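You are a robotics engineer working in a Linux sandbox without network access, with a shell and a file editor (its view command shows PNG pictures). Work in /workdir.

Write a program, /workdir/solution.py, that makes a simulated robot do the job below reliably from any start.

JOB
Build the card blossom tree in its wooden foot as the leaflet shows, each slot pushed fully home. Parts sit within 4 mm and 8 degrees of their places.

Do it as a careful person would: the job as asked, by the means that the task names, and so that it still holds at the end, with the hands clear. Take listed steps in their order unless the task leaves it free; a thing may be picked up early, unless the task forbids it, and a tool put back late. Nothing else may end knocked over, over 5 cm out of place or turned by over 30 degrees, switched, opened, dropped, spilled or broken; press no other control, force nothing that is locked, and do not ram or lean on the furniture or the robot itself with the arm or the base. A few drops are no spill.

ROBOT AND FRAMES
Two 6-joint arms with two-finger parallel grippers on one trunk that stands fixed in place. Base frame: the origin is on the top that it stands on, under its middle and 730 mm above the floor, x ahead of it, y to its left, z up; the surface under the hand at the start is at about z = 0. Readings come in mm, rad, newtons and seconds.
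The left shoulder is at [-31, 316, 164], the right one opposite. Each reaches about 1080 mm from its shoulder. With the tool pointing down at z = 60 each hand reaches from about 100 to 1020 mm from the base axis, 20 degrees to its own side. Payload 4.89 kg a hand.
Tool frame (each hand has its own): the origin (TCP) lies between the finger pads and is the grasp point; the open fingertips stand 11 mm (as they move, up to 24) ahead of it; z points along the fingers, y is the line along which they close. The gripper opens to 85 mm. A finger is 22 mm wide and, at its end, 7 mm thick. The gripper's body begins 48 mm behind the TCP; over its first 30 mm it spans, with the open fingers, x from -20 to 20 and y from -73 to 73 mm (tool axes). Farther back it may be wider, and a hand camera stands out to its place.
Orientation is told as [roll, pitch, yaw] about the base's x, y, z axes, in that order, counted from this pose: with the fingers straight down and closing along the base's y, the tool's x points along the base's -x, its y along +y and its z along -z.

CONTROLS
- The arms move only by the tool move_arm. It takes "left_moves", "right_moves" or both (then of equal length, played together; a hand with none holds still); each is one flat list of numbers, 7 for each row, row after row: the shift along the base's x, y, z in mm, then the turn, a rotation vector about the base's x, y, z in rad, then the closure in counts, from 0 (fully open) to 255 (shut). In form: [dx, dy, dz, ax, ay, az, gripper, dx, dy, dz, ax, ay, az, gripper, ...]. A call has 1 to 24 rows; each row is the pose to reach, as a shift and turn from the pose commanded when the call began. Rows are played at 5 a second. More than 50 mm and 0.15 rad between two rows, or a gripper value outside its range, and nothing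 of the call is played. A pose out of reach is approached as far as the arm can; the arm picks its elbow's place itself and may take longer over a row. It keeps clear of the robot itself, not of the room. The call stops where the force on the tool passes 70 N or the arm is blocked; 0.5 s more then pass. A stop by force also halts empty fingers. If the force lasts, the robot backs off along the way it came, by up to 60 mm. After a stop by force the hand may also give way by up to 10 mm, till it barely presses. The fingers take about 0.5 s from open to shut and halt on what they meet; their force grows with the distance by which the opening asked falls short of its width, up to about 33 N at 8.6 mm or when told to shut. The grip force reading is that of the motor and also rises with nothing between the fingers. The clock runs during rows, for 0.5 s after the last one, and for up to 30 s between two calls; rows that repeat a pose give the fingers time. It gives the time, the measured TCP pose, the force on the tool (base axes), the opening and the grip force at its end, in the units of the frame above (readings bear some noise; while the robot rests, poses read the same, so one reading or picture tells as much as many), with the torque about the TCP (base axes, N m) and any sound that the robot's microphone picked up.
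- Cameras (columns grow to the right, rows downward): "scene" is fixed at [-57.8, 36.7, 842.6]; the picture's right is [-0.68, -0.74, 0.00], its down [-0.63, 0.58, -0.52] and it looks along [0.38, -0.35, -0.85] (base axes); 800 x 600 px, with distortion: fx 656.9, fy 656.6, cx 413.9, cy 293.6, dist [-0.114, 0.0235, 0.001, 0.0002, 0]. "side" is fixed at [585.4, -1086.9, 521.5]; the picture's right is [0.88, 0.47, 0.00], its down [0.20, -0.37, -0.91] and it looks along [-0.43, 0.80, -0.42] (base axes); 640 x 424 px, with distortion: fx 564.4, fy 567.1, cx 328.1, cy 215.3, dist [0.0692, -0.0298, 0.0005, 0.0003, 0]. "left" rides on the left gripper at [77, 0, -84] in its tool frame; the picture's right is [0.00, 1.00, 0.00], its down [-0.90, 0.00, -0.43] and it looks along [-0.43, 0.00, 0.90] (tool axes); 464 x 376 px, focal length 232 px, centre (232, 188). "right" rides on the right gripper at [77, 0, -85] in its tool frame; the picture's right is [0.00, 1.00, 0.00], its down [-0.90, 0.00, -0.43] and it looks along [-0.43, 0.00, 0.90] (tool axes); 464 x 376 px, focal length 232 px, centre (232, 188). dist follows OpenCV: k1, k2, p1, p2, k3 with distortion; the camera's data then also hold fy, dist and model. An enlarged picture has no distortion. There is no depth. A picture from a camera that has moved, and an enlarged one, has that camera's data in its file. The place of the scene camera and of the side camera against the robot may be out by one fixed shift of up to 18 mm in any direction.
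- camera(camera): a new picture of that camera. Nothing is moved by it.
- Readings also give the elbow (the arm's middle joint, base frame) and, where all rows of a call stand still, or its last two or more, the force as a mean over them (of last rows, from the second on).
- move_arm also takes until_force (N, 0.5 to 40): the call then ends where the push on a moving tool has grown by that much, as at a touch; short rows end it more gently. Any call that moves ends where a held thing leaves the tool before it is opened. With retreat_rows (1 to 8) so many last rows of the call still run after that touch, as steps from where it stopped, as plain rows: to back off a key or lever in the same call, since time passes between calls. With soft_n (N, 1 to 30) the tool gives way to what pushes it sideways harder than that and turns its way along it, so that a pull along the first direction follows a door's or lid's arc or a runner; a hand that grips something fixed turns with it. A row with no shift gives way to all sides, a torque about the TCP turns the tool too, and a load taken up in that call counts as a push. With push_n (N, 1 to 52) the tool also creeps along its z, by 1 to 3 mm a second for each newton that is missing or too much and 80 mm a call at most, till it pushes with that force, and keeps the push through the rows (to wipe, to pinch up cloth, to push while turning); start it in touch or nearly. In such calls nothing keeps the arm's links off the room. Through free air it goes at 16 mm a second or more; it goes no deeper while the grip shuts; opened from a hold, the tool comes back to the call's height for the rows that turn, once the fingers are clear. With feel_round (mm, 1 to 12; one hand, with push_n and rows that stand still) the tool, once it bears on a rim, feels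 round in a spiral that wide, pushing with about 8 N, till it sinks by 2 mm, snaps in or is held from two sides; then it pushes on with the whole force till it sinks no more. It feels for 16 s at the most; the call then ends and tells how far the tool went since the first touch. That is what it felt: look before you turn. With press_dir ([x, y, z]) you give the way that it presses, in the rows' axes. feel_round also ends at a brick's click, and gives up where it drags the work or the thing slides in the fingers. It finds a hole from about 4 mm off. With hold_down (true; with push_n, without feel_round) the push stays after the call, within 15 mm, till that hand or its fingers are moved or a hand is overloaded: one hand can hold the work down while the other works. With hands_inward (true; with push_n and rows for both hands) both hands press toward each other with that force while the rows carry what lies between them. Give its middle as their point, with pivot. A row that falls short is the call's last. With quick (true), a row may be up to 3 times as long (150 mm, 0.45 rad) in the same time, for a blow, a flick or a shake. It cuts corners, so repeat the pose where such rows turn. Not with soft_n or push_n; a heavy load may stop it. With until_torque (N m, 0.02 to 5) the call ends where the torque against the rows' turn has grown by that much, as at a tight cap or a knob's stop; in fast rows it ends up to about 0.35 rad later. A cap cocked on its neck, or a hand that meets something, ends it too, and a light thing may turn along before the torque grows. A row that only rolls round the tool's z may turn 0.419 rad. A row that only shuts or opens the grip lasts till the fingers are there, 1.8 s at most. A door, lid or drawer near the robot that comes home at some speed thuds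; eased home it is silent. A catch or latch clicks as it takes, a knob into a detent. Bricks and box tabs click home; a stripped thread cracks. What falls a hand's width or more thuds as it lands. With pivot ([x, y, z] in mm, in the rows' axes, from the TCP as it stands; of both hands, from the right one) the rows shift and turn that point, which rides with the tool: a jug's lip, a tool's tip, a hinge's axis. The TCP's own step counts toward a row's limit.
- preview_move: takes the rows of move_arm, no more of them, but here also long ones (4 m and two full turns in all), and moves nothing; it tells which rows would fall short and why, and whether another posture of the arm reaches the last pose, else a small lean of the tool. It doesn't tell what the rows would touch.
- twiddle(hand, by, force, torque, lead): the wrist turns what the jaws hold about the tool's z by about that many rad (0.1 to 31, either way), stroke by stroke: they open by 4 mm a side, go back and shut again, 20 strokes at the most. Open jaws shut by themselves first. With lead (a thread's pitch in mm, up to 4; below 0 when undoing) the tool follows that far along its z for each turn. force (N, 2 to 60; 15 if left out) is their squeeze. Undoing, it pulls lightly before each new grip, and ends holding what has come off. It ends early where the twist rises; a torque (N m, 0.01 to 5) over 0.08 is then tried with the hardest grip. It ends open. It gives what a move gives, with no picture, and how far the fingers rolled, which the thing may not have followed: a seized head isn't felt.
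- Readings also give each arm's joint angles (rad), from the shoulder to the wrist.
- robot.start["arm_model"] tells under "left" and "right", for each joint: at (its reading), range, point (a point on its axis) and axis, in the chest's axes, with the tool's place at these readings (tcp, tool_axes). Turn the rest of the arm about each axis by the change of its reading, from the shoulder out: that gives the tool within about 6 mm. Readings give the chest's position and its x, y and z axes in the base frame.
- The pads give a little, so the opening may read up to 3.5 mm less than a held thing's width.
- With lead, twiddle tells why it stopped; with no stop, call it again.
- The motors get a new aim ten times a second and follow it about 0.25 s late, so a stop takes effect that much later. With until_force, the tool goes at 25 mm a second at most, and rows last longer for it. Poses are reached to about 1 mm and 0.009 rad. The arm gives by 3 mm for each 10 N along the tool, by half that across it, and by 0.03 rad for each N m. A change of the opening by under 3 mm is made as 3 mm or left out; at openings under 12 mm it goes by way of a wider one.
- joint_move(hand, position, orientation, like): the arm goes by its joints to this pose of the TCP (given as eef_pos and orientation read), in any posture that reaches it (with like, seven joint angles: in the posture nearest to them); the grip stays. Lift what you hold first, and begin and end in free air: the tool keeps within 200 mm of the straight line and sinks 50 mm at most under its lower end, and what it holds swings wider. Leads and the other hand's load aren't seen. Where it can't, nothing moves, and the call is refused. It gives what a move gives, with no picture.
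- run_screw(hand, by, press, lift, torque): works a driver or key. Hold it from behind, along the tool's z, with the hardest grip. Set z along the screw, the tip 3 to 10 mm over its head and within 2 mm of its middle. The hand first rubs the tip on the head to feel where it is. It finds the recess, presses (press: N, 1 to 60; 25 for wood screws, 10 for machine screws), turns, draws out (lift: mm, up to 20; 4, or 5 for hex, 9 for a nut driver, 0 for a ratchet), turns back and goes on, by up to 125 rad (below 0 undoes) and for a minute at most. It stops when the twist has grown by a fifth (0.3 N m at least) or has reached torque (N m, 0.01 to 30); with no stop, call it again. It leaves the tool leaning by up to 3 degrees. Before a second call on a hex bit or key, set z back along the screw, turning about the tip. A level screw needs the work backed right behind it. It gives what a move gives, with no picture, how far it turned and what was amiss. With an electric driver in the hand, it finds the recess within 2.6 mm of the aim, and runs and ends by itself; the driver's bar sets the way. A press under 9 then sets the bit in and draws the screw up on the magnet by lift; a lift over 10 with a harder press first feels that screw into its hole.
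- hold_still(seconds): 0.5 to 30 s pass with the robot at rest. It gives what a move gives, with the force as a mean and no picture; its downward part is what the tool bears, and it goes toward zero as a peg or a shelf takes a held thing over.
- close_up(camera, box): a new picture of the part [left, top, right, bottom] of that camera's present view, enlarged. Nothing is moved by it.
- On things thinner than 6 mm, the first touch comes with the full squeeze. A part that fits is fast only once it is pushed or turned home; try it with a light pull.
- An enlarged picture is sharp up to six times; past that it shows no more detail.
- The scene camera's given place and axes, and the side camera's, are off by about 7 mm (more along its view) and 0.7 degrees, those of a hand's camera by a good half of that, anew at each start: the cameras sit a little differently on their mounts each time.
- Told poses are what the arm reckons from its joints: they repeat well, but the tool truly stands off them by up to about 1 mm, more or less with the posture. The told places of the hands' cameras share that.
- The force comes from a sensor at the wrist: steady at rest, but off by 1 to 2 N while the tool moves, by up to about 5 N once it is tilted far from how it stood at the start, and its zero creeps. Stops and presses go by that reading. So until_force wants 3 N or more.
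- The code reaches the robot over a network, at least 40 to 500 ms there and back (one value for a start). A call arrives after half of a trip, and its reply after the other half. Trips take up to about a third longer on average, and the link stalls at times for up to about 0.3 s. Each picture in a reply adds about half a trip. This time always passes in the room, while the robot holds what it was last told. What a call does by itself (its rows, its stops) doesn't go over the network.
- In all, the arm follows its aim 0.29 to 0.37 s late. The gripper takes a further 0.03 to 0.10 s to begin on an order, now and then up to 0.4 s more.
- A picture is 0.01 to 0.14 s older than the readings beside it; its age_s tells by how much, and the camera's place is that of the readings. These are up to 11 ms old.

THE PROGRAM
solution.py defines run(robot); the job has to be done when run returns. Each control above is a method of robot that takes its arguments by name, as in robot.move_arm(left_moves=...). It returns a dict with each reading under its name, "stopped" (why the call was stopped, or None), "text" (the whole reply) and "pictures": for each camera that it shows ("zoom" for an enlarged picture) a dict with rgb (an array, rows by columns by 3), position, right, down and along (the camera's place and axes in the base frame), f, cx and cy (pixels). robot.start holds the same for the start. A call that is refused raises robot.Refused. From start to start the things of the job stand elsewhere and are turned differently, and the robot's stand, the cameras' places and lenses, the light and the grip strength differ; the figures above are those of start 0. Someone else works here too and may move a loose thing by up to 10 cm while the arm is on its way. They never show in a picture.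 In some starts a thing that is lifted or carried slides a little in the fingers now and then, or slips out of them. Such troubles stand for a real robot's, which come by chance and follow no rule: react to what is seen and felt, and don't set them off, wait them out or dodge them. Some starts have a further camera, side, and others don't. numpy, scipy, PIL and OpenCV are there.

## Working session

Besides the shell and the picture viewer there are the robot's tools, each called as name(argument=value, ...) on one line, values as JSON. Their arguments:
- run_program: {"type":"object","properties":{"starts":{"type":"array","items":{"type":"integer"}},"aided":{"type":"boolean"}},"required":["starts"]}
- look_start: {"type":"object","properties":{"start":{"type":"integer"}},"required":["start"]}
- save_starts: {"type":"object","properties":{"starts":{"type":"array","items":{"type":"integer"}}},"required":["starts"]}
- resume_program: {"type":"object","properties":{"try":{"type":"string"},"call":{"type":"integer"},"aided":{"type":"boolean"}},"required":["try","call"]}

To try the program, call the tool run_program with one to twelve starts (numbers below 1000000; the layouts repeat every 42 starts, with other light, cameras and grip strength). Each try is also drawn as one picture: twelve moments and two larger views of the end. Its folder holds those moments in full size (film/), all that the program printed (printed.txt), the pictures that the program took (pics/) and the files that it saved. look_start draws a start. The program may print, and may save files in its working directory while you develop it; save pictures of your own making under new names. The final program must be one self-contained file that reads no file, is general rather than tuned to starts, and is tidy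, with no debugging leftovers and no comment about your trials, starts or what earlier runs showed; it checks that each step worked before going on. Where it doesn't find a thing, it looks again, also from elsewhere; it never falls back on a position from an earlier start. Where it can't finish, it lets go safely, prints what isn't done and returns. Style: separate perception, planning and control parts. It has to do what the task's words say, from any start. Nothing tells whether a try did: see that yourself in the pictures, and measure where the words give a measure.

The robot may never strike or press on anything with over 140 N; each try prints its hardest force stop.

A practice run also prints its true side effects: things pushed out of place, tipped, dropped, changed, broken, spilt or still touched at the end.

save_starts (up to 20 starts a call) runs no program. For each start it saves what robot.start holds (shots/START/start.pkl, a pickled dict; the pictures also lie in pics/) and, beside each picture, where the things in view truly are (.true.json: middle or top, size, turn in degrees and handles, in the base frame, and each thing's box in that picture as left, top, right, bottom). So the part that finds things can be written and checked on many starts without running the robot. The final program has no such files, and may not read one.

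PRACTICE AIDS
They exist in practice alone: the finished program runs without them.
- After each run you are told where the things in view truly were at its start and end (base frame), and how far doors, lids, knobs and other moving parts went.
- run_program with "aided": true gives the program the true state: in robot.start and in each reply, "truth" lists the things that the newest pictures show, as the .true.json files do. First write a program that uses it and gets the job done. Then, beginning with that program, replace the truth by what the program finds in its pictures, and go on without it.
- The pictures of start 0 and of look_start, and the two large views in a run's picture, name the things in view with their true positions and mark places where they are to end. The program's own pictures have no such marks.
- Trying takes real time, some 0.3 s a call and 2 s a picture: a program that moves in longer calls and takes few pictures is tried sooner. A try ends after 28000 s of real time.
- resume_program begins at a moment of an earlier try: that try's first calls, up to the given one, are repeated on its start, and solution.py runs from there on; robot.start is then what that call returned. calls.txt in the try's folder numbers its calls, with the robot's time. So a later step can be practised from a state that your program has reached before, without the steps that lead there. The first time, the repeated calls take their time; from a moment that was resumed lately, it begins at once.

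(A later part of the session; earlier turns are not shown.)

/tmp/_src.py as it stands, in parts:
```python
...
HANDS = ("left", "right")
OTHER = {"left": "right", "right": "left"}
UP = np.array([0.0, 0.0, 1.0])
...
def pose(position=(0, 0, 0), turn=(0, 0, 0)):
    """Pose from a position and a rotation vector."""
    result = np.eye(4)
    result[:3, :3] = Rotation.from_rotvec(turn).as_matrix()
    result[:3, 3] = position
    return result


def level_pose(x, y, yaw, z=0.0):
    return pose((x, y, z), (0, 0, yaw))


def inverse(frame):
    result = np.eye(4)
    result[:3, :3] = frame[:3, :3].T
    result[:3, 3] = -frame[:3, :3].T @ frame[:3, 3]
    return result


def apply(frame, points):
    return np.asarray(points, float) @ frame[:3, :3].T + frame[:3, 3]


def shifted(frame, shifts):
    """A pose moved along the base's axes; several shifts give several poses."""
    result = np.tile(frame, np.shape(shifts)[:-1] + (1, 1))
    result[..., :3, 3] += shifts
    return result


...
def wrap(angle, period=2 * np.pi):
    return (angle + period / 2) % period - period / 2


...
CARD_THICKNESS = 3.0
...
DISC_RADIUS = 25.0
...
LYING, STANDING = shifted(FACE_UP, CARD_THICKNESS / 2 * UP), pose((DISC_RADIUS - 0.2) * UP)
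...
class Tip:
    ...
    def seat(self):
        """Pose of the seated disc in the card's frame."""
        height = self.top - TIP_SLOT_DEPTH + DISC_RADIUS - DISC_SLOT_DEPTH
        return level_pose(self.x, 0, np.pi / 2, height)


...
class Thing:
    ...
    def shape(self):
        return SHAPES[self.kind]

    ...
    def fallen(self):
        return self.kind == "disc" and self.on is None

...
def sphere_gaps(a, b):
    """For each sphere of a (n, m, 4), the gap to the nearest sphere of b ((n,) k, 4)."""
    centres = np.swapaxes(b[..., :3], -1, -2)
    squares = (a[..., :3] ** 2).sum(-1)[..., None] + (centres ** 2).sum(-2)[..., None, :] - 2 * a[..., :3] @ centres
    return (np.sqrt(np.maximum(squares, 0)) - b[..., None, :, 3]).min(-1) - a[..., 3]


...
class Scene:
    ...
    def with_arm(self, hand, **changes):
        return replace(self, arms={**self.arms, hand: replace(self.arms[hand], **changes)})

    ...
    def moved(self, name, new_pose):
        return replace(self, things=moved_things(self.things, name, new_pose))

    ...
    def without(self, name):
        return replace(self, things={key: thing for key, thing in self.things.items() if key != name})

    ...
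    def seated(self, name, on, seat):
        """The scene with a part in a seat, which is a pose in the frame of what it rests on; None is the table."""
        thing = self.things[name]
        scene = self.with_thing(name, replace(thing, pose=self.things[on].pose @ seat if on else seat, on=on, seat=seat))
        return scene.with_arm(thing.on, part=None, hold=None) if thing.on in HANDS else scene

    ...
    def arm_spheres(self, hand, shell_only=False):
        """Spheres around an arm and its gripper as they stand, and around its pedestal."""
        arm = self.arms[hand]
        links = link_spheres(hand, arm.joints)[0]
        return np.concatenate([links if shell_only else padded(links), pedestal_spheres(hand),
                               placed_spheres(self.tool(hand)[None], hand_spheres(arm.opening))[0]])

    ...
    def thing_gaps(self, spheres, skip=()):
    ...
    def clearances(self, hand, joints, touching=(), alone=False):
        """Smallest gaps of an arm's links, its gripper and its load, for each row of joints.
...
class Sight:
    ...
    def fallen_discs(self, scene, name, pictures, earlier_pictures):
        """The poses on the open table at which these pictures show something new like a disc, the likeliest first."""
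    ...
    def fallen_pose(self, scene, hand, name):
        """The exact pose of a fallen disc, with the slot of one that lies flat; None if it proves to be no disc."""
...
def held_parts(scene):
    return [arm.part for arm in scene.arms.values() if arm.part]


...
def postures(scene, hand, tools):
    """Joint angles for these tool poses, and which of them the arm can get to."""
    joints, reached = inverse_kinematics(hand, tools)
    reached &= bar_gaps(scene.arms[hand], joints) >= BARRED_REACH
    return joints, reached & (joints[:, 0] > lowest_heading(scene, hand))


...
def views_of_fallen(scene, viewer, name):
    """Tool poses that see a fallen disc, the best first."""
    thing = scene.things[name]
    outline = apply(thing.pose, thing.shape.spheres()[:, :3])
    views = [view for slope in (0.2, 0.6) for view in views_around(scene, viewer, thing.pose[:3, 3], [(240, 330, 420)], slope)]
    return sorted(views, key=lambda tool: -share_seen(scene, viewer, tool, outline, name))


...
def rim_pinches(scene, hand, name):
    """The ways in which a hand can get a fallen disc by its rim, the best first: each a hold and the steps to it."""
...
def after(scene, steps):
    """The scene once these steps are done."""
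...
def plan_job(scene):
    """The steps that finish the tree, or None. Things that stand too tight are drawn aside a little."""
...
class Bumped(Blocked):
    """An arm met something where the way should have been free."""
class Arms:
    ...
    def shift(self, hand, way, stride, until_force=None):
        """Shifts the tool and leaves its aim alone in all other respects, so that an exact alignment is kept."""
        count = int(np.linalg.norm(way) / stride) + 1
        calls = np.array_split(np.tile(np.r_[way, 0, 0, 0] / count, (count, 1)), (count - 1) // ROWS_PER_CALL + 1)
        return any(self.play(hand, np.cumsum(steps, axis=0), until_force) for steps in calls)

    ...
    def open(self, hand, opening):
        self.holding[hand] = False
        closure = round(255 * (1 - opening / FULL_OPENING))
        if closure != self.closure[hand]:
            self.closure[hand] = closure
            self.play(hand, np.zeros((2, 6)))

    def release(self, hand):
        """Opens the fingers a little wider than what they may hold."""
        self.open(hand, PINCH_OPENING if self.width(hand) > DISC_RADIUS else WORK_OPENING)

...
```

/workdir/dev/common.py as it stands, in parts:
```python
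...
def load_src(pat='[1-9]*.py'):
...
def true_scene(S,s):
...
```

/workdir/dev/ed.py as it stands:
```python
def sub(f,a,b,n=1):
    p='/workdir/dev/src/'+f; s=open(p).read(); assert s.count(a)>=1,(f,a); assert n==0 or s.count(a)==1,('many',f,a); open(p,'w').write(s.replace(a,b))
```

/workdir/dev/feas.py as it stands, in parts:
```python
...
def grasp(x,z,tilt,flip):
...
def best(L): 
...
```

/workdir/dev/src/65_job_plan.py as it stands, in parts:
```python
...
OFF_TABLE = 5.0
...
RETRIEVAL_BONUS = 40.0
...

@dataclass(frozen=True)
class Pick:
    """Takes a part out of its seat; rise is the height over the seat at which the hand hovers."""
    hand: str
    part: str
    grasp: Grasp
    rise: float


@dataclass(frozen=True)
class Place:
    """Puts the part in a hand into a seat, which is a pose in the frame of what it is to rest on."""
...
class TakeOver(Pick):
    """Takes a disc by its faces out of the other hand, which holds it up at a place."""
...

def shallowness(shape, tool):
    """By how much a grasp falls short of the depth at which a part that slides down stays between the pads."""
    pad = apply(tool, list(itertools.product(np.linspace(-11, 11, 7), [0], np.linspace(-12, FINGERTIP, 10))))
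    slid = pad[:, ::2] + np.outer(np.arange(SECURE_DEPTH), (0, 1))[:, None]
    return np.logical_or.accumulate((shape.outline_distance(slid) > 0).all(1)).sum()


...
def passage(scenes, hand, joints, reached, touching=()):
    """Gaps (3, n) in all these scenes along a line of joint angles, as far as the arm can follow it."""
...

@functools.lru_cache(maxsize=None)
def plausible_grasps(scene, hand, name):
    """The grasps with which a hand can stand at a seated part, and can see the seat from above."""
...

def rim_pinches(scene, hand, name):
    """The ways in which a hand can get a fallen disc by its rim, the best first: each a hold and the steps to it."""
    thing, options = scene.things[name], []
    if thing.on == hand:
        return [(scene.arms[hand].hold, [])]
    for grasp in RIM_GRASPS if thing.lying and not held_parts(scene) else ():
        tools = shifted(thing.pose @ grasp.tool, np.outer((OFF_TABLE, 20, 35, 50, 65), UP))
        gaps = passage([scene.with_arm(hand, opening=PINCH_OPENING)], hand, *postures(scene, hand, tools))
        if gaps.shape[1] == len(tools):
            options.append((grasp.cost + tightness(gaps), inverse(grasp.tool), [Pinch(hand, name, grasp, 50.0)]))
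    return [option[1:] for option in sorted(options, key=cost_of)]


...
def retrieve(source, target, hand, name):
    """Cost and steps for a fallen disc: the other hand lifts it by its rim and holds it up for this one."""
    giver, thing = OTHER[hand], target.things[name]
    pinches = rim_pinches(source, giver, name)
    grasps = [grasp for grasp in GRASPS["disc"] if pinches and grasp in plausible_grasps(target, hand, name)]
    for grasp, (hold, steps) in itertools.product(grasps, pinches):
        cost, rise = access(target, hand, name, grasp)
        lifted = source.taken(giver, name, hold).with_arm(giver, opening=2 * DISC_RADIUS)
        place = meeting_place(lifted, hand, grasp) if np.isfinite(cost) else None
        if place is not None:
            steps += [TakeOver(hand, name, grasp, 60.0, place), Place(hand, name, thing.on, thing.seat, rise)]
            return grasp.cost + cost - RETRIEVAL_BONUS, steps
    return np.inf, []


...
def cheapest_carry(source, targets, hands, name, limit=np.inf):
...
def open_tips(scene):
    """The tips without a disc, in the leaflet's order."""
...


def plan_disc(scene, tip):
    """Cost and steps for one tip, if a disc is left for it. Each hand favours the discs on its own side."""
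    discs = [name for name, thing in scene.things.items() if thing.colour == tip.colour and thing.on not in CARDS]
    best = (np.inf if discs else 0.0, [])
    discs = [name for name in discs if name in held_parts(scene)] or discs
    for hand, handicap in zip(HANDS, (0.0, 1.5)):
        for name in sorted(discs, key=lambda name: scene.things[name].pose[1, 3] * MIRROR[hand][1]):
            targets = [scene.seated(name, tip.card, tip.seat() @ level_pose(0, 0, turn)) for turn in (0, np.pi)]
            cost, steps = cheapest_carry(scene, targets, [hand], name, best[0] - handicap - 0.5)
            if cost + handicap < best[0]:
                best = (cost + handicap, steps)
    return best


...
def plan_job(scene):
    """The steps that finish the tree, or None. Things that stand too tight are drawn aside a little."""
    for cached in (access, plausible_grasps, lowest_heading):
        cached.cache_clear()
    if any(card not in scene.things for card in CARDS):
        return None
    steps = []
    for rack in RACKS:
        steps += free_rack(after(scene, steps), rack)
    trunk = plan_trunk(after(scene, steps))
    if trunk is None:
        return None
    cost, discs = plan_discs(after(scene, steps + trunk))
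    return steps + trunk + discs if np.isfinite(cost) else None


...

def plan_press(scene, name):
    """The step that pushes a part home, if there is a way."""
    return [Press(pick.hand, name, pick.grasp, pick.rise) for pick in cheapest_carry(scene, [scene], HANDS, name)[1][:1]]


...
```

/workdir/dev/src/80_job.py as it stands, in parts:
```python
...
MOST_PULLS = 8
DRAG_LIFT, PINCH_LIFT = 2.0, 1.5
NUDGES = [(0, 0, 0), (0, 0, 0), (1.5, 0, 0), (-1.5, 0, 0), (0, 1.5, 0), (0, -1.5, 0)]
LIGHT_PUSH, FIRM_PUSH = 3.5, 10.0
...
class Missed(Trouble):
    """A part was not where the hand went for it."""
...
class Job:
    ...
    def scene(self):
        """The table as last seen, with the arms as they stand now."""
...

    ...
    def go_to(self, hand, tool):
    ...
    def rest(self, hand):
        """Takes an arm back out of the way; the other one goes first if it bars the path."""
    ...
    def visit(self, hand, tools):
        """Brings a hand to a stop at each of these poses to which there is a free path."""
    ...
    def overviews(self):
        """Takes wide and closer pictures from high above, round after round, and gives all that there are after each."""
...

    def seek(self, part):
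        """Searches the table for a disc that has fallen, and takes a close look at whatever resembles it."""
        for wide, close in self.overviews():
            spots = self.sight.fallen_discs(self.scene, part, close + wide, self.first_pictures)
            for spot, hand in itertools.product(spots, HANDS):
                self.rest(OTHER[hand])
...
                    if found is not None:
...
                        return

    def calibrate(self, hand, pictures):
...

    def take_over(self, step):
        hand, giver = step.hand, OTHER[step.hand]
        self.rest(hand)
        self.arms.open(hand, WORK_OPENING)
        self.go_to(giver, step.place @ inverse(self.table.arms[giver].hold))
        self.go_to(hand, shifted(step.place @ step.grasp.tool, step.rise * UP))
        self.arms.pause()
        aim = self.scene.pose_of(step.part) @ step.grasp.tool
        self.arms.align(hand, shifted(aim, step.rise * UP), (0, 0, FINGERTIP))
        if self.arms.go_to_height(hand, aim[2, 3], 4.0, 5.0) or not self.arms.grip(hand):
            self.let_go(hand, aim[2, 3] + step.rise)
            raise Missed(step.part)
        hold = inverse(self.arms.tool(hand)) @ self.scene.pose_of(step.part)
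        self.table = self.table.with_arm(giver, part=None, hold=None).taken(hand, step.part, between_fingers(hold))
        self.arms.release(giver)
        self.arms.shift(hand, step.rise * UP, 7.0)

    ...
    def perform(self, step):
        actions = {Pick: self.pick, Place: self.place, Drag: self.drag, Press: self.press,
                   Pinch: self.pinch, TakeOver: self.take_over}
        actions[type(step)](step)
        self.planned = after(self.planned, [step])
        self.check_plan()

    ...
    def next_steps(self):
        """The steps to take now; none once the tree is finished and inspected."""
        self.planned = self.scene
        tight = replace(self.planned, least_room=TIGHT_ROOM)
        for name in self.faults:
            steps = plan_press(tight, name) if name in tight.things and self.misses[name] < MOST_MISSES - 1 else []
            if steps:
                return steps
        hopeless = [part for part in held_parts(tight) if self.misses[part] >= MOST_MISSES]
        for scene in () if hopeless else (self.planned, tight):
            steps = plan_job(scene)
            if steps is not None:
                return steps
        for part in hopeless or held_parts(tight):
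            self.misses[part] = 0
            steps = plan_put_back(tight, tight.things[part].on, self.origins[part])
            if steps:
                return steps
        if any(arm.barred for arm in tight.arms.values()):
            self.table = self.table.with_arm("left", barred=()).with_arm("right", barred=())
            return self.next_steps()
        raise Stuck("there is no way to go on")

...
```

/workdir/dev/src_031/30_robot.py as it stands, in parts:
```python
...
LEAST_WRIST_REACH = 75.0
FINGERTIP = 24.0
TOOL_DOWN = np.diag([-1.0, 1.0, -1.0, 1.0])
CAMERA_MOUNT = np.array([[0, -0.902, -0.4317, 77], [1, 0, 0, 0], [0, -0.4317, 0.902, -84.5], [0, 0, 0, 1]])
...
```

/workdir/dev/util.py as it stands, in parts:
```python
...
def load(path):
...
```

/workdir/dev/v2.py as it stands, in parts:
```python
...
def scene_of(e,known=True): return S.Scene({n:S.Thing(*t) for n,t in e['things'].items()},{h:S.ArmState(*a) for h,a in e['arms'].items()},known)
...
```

```bash
cd /workdir/dev; cat > mk_falls.py <<'E'
from common import *
import numpy as np
S=load_src(); out=[]
for s in map(int,sys.argv[2:]):
    sc,d=true_scene(S,s); sc=sc.with_arm('left',joints=S.REST).with_arm('right',joints=S.REST)
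    steps=S.plan_job(sc) or S.plan_job(S.replace(sc,least_room=S.TIGHT_ROOM)); first=[i for i,st in enumerate(steps) if st.part not in S.CARDS and not isinstance(st,S.Drag)]
    rng=np.random.default_rng(s)
    for k in rng.choice(first[::2],6,replace=False):
        pick,place=steps[k],steps[k+1]; then=S.after(sc,steps[:k])
        a=then.things[pick.part].pose[:2,3]; b=(then.things[place.on].pose@place.seat)[:2,3]
        for _ in range(100):
            p=a+(b-a)*rng.random()+rng.normal(0,60,2); sp=np.array([[[*p,2,25]]])
            if then.thing_gaps(sp).min()>0 and S.sphere_gaps(sp,then.arm_spheres('right')).min()>0 and S.sphere_gaps(sp,S.MAST_SPHERES).min()>0: break
        then=then.seated(pick.part,None,S.level_pose(*p,rng.random()*6.28)@S.LYING)
        out.append((s,pick.part,dict(things={n:(t.kind,t.pose,t.on,t.colour,t.seat) for n,t in then.things.items()},arms={h:(a.joints,a.opening,a.part,a.hold) for h,a in then.arms.items()})))
pickle.dump(out,open(sys.argv[1],'wb'))
E
export OMP_NUM_THREADS=1 OPENBLAS_NUM_THREADS=1; (python mk_falls.py /tmp/falls_a.pkl 0 1 2 3 4 5 6 7 8 9 & sleep 1; python mk_falls.py /tmp/falls_b.pkl 10 11 12 13 14 15 16 17 18 19; wait)
./py <<'E'
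import itertools,collections
F=pickle.load(open('/tmp/falls_a.pkl','rb'))+pickle.load(open('/tmp/falls_b.pkl','rb'))
def rim(twist,lean):
    corner=-np.sign(lean)*9
    return S.inverse(S.LYING)@S.level_pose(0,0,np.radians(twist),0)@S.pose(turn=(0,np.radians(lean),0))@S.pose((-corner,0,19.5+ (2*abs(np.sin(np.radians(lean))))))@S.TOOL_DOWN
def ok(sc,h,n,tools):
    T=S.shifted(sc.things[n].pose@np.array(tools),(0,0,5.)); q,g=S.postures(sc,h,T)
    if g.any(): g[g]=(np.transpose(sc.with_arm(h,opening=58).clearances(h,q[g],alone=True))>=sc.least_room).all(1)
    return g
C=collections.Counter()
for s,n,e in F:
    sc=S.replace(scene_of(e),least_room=S.TIGHT_ROOM); p=sc.things[n].pose[:2,3]
    v=[len(S.rim_pinches(sc,h,n))>0 for h in S.HANDS]
    allv=any(ok(sc,h,n,[rim(t,0) for t in range(0,360,10)]).any() for h in S.HANDS)
    tw=[t for t in range(0,360,10) if abs(S.wrap(t,180))>=30]
    le={L:any(ok(sc,h,n,[rim(t,l) for t in tw for l in range(-L,L+1,15)]).any() for h in S.HANDS) for L in (30,45,60)}
    C['both']+=all(v); C['any']+=any(v); C['anytwist']+=allv
    for L in le: C[L]+=le[L]
    if not le[45]: print(s,p.round(),round(float(sc.thing_gaps(np.array([[*p,2,25]]),[n])[0])),'foot',(p-sc.things['foot'].pose[:2,3]).round(),end=' | ')
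print(len(F),C)
print(S.apply(S.LYING@rim(0,45),[(11,0,19.5),(-11,0,19.5)]),S.apply(S.LYING@rim(0,-30),[(11,0,19.5),(-11,0,19.5)]))
E
```

```text
0 [ 345. -469.] 25 foot [  33. -119.] | 0 [ 242. -257.] 1 foot [-70.  93.] | 0 [ 264. -265.] 9 foot [-49.  85.] | 0 [ 160. -396.] 59 foot [-152.  -46.] | 0 [ 397. -311.] 3 foot [85. 39.] | 1 [ 291. -219.] 5 foot [-13.  92.] | 2 [  86. -322.] 48 foot [-134.  -29.] | 3 [ 263. -414.] 19 foot [ -15. -111.] | 3 [ 330. -200.] 30 foot [ 52. 103.] | 4 [ 138. -179.] 5 foot [-53.  87.] | 5 [ 377. -267.] 23 foot [107.  29.] | 5 [ 240. -202.] 4 foot [-30.  94.] | 6 [ 370. -264.] 3 foot [44. 88.] | 6 [ 267. -275.] 9 foot [-60.  76.] | 6 [ 251. -287.] 12 foot [-75.  65.] | 6 [ 391. -268.] 17 foot [64. 83.] | 8 [ 246. -247.] 3 foot [-33.  92.] | 9 [363. -66.] 2 foot [31. 82.] | 9 [ 411. -200.] 6 foot [ 79. -52.] | 10 [ 359. -208.] 26 foot [103.  42.] | 10 [ 166. -254.] 2 foot [-90.  -4.] | 10 [307.  66.] 5 foot [ 51. 316.] | 10 [ 139. -246.] 25 foot [-117.    4.] | 11 [ 269. -240.] 8 foot [-46. -90.] | 11 [ 229. -115.] 2 foot [-86.  35.] | 11 [327. -65.] 1 foot [12. 85.] | 13 [186. -67.] 4 foot [ 21. 160.] | 13 [ 188. -121.] 22 foot [ 23. 106.] | 14 [ 234. -114.] 12 foot [90. 43.] | 15 [425.  53.] 8 foot [68. 71.] | 17 [270. -80.] 21 foot [-71.  79.] | 17 [278. -58.] 9 foot [-63. 101.] | 17 [ 423. -228.] 22 foot [ 82. -69.] | 18 [374. -49.] 6 foot [  6. 102.] | 18 [328. 209.] 43 foot [-40. 360.] | 18 [304. -71.] 9 foot [-64.  80.] | 18 [356. -45.] 3 foot [-12. 106.] | 19 [ 82. -58.] 10 foot [-22. 107.] | 19 [  25. -100.] 15 foot [-79.  65.] | 120 Counter({30: 81, 45: 81, 60: 81, 'anytwist': 60, 'any': 56, 'both': 27})
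[[ -0.41   0.     2.41]
 [ 15.14   0.   -13.14]] [[-17.82   0.    -9.13]
 [  1.23   0.     1.87]]
```

```bash
cd /workdir/dev; ./py <<'E'
import itertools,collections
F=pickle.load(open('/tmp/falls_a.pkl','rb'))+pickle.load(open('/tmp/falls_b.pkl','rb'))
def rim(twist,lean,off=0):
    return S.inverse(S.LYING)@S.level_pose(0,0,np.radians(twist),0)@S.pose((off,0,0),(0,np.radians(lean),0))@S.pose((-np.sign(lean)*11,0,19.5))@S.TOOL_DOWN
def ok(sc,h,n,tools,op=58):
    T=S.shifted(sc.things[n].pose@np.array(tools),(0,0,3.)); q,g=S.postures(sc,h,T)
    if g.any(): g[g]=(np.transpose(sc.with_arm(h,opening=op).clearances(h,q[g],alone=True))>=sc.least_room).all(1)
    return g
def press(twist,lean,off):
    return S.inverse(S.LYING)@S.level_pose(0,0,np.radians(twist),3)@S.pose((off,0,0),(0,np.radians(lean),0))@S.pose((-np.sign(lean)*11,0,24))@S.TOOL_DOWN
C=collections.Counter()
tw=[t for t in range(0,360,10) if abs(S.wrap(t,180))>=30]
R={L:[rim(t,l) for t in tw for l in range(-L,L+1,15)] for L in (30,45,60)}
PR={L:[press(t,l,0) for t in range(0,360,15) for l in range(-L,L+1,15)] for L in (30,45,60)}
for s,n,e in F:
    sc=S.replace(scene_of(e),least_room=S.TIGHT_ROOM); p=sc.things[n].pose[:2,3]
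    le={L:any(ok(sc,h,n,R[L]).any() for h in S.HANDS) for L in R}
    pr={L:any(ok(sc,h,n,PR[L],0).any() for h in S.HANDS) for L in R}
    for L in le: C[L]+=le[L]; C['p%d'%L]+=pr[L]
    if not pr[60]: print(s,p.round(),round(float(sc.thing_gaps(np.array([[*p,2,25]]),[n])[0])),'foot',(p-sc.things['foot'].pose[:2,3]).round(),end=' | ')
print(len(F),C)
print(S.apply(S.LYING@rim(0,45),[(11,0,19.5),(-11,0,19.5)]))
E
```

```text
0 [ 160. -396.] 59 foot [-152.  -46.] | 2 [  86. -322.] 48 foot [-134.  -29.] | 18 [328. 209.] 43 foot [-40. 360.] | 19 [  25. -100.] 15 foot [-79.  65.] | 120 Counter({'p45': 116, 'p60': 116, 60: 104, 45: 103, 'p30': 100, 30: 93})
[[-15.56   0.    15.56]
 [  0.     0.     0.  ]]
```

```bash
cd /workdir/dev; python3 - <<'E'
from ed import sub
sub('65_job_plan.py','''def shallowness(''','''@dataclass(frozen=True)
class Sweep:
    """Draws a lying disc along a way over the table, with the tool at a pose that sets a fingertip on it."""
    hand: str
    part: str
    tool: np.ndarray
    way: np.ndarray
    rise: float


def shallowness(''')
sub('65_job_plan.py','''def rim_pinches(scene''','''@functools.lru_cache(maxsize=None)
def rim_pinches(scene''')
sub('65_job_plan.py','''            steps += [TakeOver(hand, name, grasp, 60.0, place), Place(hand, name, thing.on, thing.seat, rise)]
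            return grasp.cost + cost - RETRIEVAL_BONUS, steps
''','''            handing_on = [TakeOver(hand, name, grasp, 60.0, place), Place(hand, name, thing.on, thing.seat, rise)]
            return grasp.cost + cost - RETRIEVAL_BONUS, steps + handing_on
''')
sub('65_job_plan.py','''(access, plausible_grasps, lowest_heading)''','''(access, plausible_grasps, rim_pinches, lowest_heading)''')
sub('65_job_plan.py','''def plan_disc(scene, tip):''','''def on_tip(scene, name, tip):
    """The two scenes with a disc on a tip."""
    return [scene.seated(name, tip.card, tip.seat() @ level_pose(0, 0, turn)) for turn in (0, np.pi)]


def plan_disc(scene, tip):''')
sub('65_job_plan.py','''            targets = [scene.seated(name, tip.card, tip.seat() @ level_pose(0, 0, turn)) for turn in (0, np.pi)]
            cost, steps = cheapest_carry(scene, targets, [hand], name, best[0] - handicap - 0.5)
''','''            cost, steps = cheapest_carry(scene, on_tip(scene, name, tip), [hand], name, best[0] - handicap - 0.5)
''')
sub('65_job_plan.py','''def plan_press(scene, name):''','''def retrievable(scene, name):
    """Whether a fallen disc can be brought to a tip that takes its colour."""
    return any(cheapest_carry(scene, on_tip(scene, name, tip), HANDS, name)[1]
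               for tip in open_tips(scene) if tip.colour == scene.things[name].colour)


def plan_sweep(scene, name):
    """The step that draws a lying disc out to where it can be retrieved, if there is a way."""
    frame = scene.things[name].pose
    tools = np.array([level_pose(*frame[:2, 3], yaw, CARD_THICKNESS) @ pose(turn=(0, lean, 0))
                      @ pose((-np.sign(lean) * FINGER_WIDTH / 2, 0, FINGERTIP)) @ TOOL_DOWN
                      for lean in (0, 0.35, -0.35, 0.6, -0.6, 0.85, -0.85) for yaw in np.arange(24) * np.pi / 12])

    def can_follow(hand, tool, shifts):
        shut, line = scene.without(name).with_arm(hand, opening=0.0), shifted(tool, shifts + OFF_TABLE * UP)
        return passage([shut], hand, *postures(scene, hand, line)).shape[1] == len(shifts)

    touches = [(hand, tool) for tool in tools for hand in HANDS if can_follow(hand, tool, np.zeros((1, 3)))]
    for distance, direction in itertools.product((60, 110, 170, 240) if touches else (), np.arange(16) * np.pi / 8):
        way = distance * np.array([np.cos(direction), np.sin(direction), 0])
        shifts = np.linspace(0 * way, way, distance // 10)
        gaps = scene.thing_gaps(np.c_[frame[:3, 3] + shifts, np.full(len(shifts), DISC_RADIUS)], [name])
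        if gaps.min() > min(gaps[0], 3) - 1 and gaps[-1] > 15 and retrievable(scene.moved(name, shifted(frame, way)), name):
            for hand, tool in touches:
                if can_follow(hand, tool, np.r_[shifts, way + np.outer((20, 40, 60), UP)]):
                    return [Sweep(hand, name, tool, way, 60.0)]
    return []


def plan_press(scene, name):''')
sub('30_robot.py','FINGERTIP = 24.0\n','FINGERTIP, FINGER_WIDTH = 24.0, 22.0\n')
sub('65_job_plan.py','''    pad = apply(tool, list(itertools.product(np.linspace(-11, 11, 7), [0], np.linspace(-12, FINGERTIP, 10))))
''','''    pad = itertools.product(np.linspace(-0.5, 0.5, 7) * FINGER_WIDTH, [0], np.linspace(-12, FINGERTIP, 10))
    pad = apply(tool, list(pad))
''')
sub('80_job.py','''    def seek(self, part):
        """Searches the table for a disc that has fallen, and takes a close look at whatever resembles it."""
        for wide, close in self.overviews():
            spots = self.sight.fallen_discs(self.scene, part, close + wide, self.first_pictures)
            for spot, hand in itertools.product(spots, HANDS):
                self.rest(OTHER[hand])
                for _ in self.visit(hand, views_of_fallen(self.scene.seated(part, None, spot), hand, part)[:2]):
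                    found = self.sight.fallen_pose(self.scene.seated(part, None, spot), hand, part)
                    if found is not None:
                        self.table = self.table.seated(part, None, found)
                        return
''','''    def examine(self, part, spot):
        """Takes a close look at a spot of the table. Tells whether the fallen disc is there."""
        for hand in HANDS:
            self.rest(OTHER[hand])
            for _ in self.visit(hand, views_of_fallen(self.scene.seated(part, None, spot), hand, part)[:2]):
                found = self.sight.fallen_pose(self.scene.seated(part, None, spot), hand, part)
                if found is not None:
                    self.table = self.table.seated(part, None, found)
                    return True
        return False

    def seek(self, part):
        """Searches the table for a disc that has fallen."""
        for wide, close in self.overviews():
            spots = self.sight.fallen_discs(self.scene, part, close + wide, self.first_pictures)
            if any(self.examine(part, spot) for spot in spots):
                return
''')
sub('80_job.py','''    def take_over(self, step):''','''    def sweep(self, step):
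        """Reaches in just over the table from where the disc is to end, and draws it back along that way."""
        hand = step.hand
        self.rest(OTHER[hand])
        self.arms.open(hand, 0.0)
        self.go_to(hand, shifted(step.tool, step.way + (OFF_TABLE + step.rise) * UP))
        if self.arms.shift(hand, -step.rise * UP, 6.0, 6.0) or self.arms.shift(hand, -step.way, 5.0, 6.0):
            raise Bumped(f"the {hand} hand met something")
        self.arms.shift(hand, -2 * OFF_TABLE * UP, 1.0, LIGHT_PUSH)
        self.arms.shift(hand, -SWEEP_PRESS * UP, 1.0)
        self.arms.shift(hand, step.way, 4.0, 2 * FIRM_PUSH)
        self.arms.shift(hand, step.rise * UP, 9.0)
        self.arms.release(hand)
        if not self.examine(step.part, shifted(self.table.things[step.part].pose, step.way)):
            raise Missed(step.part)

    def take_over(self, step):''')
sub('80_job.py','DRAG_LIFT, PINCH_LIFT = 2.0, 1.5','DRAG_LIFT, PINCH_LIFT, SWEEP_PRESS = 2.0, 1.0, 1.0')
sub('80_job.py','Pinch: self.pinch, TakeOver: self.take_over}','Sweep: self.sweep, Pinch: self.pinch, TakeOver: self.take_over}')
sub('80_job.py','''        hopeless = [part''','''        for name, thing in tight.things.items():
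            if thing.lying and not held_parts(tight) and not retrievable(self.planned, name):
                steps = plan_sweep(self.planned, name) or plan_sweep(tight, name)
                if steps:
                    return steps
        hopeless = [part''')
E
./py <<'E'
import itertools,collections
F=pickle.load(open('/tmp/falls_a.pkl','rb'))+pickle.load(open('/tmp/falls_b.pkl','rb'))
C=collections.Counter(); T=[]
for s,n,e in F[::2]:
    sc=scene_of(e); p=sc.things[n].pose[:2,3]; t=time.time()
    if S.retrievable(sc,n): C['direct']+=1; continue
    st=S.plan_sweep(sc,n); k='sweep'
    if not st: st=S.plan_sweep(S.replace(sc,least_room=S.TIGHT_ROOM),n); k='tight'
    if not st: k='none'; print(s,p.round(),round(float(sc.thing_gaps(np.array([[*p,2,25]]),[n])[0])),'foot',(p-sc.things['foot'].pose[:2,3]).round(),sc.things[n].colour,round(time.time()-t),end=' | ',flush=True)
    else: C['d%d'%round(np.linalg.norm(st[0].way))]+=1
    C[k]+=1; T.append(round(time.time()-t))
print(C,T)
E
```

```text
0 [ 264. -265.] 9 foot [-49.  85.] white 1 | 2 [  86. -322.] 48 foot [-134.  -29.] pink 1 | 6 [ 370. -264.] 3 foot [44. 88.] yellow 1 | 6 [ 267. -275.] 9 foot [-60.  76.] pink 2 | 11 [327. -65.] 1 foot [12. 85.] pink 2 | 15 [446.  87.] 0 foot [ 89. 105.] white 1 | 16 [271. -85.] 1 foot [-34.  90.] white 2 | 18 [374. -49.] 6 foot [  6. 102.] white 3 | 19 [ 224. -239.] 49 foot [120. -74.] pink 5 | Counter({'sweep': 31, 'd60': 26, 'direct': 18, 'none': 9, 'd110': 7, 'tight': 2}) [2, 1, 1, 1, 1, 1, 1, 1, 1, 1, 1, 1, 1, 1, 1, 2, 1, 1, 1, 1, 1, 2, 1, 8, 2, 1, 1, 2, 2, 1, 1, 1, 1, 1, 2, 1, 1, 3, 1, 1, 2, 5]
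```

```bash
cd /workdir; ls dev dev/src; wc -l dev/src/*.py; cat dev/build.sh; grep -n "dbg" dev/src/*.py
```

```text
dev:
build.sh
common.py
ed.py
feas.py
lib0.py
mk_falls.py
mock.py
mock_drop.py
mont.py
moves.py
outline.py
py
src
src_031
stub_aided.py
t_cal.py
t_cover.py
t_deep.py
t_fallen.py
t_find.py
t_head.py
t_hover.py
t_kin.py
t_leaf.py
t_look.py
t_map.py
t_mask.py
t_plan.py
t_seek.py
t_shape.py
t_survey.py
t_views.py
t_why.py
topview.py
util.py
v2.py
vis.py
x_drop.py
x_log.py
x_pinch.py
x_prev.py
x_prev_an.py
x_prev_an2.py
x_prev_an3.py
x_prev_an4.py
x_prev_an5.py
x_prev_an6.py
x_prev_chk.py
x_probe.py
x_probe2.py
x_settle.py

dev/src:
10_geometry.py
20_kit.py
30_robot.py
40_scene.py
50_edges.py
55_sight.py
60_paths.py
65_job_plan.py
70_control.py
80_job.py
   102 dev/src/10_geometry.py
   189 dev/src/20_kit.py
   144 dev/src/30_robot.py
   201 dev/src/40_scene.py
   281 dev/src/50_edges.py
   208 dev/src/55_sight.py
   223 dev/src/60_paths.py
   559 dev/src/65_job_plan.py
   157 dev/src/70_control.py
   506 dev/src/80_job.py
  2570 total
#!/bin/sh
# usage: build.sh [extra files appended]
cd /workdir/dev; cat src/[1-9]*.py "$@" > /workdir/solution.py
dev/src/55_sight.py:127:        self.dbg = [(round(float(fit.score([name])), 2), fit.things[name].pose[:3, 3].round().tolist(), round(fit.shown[name])) for fit in fits]
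```

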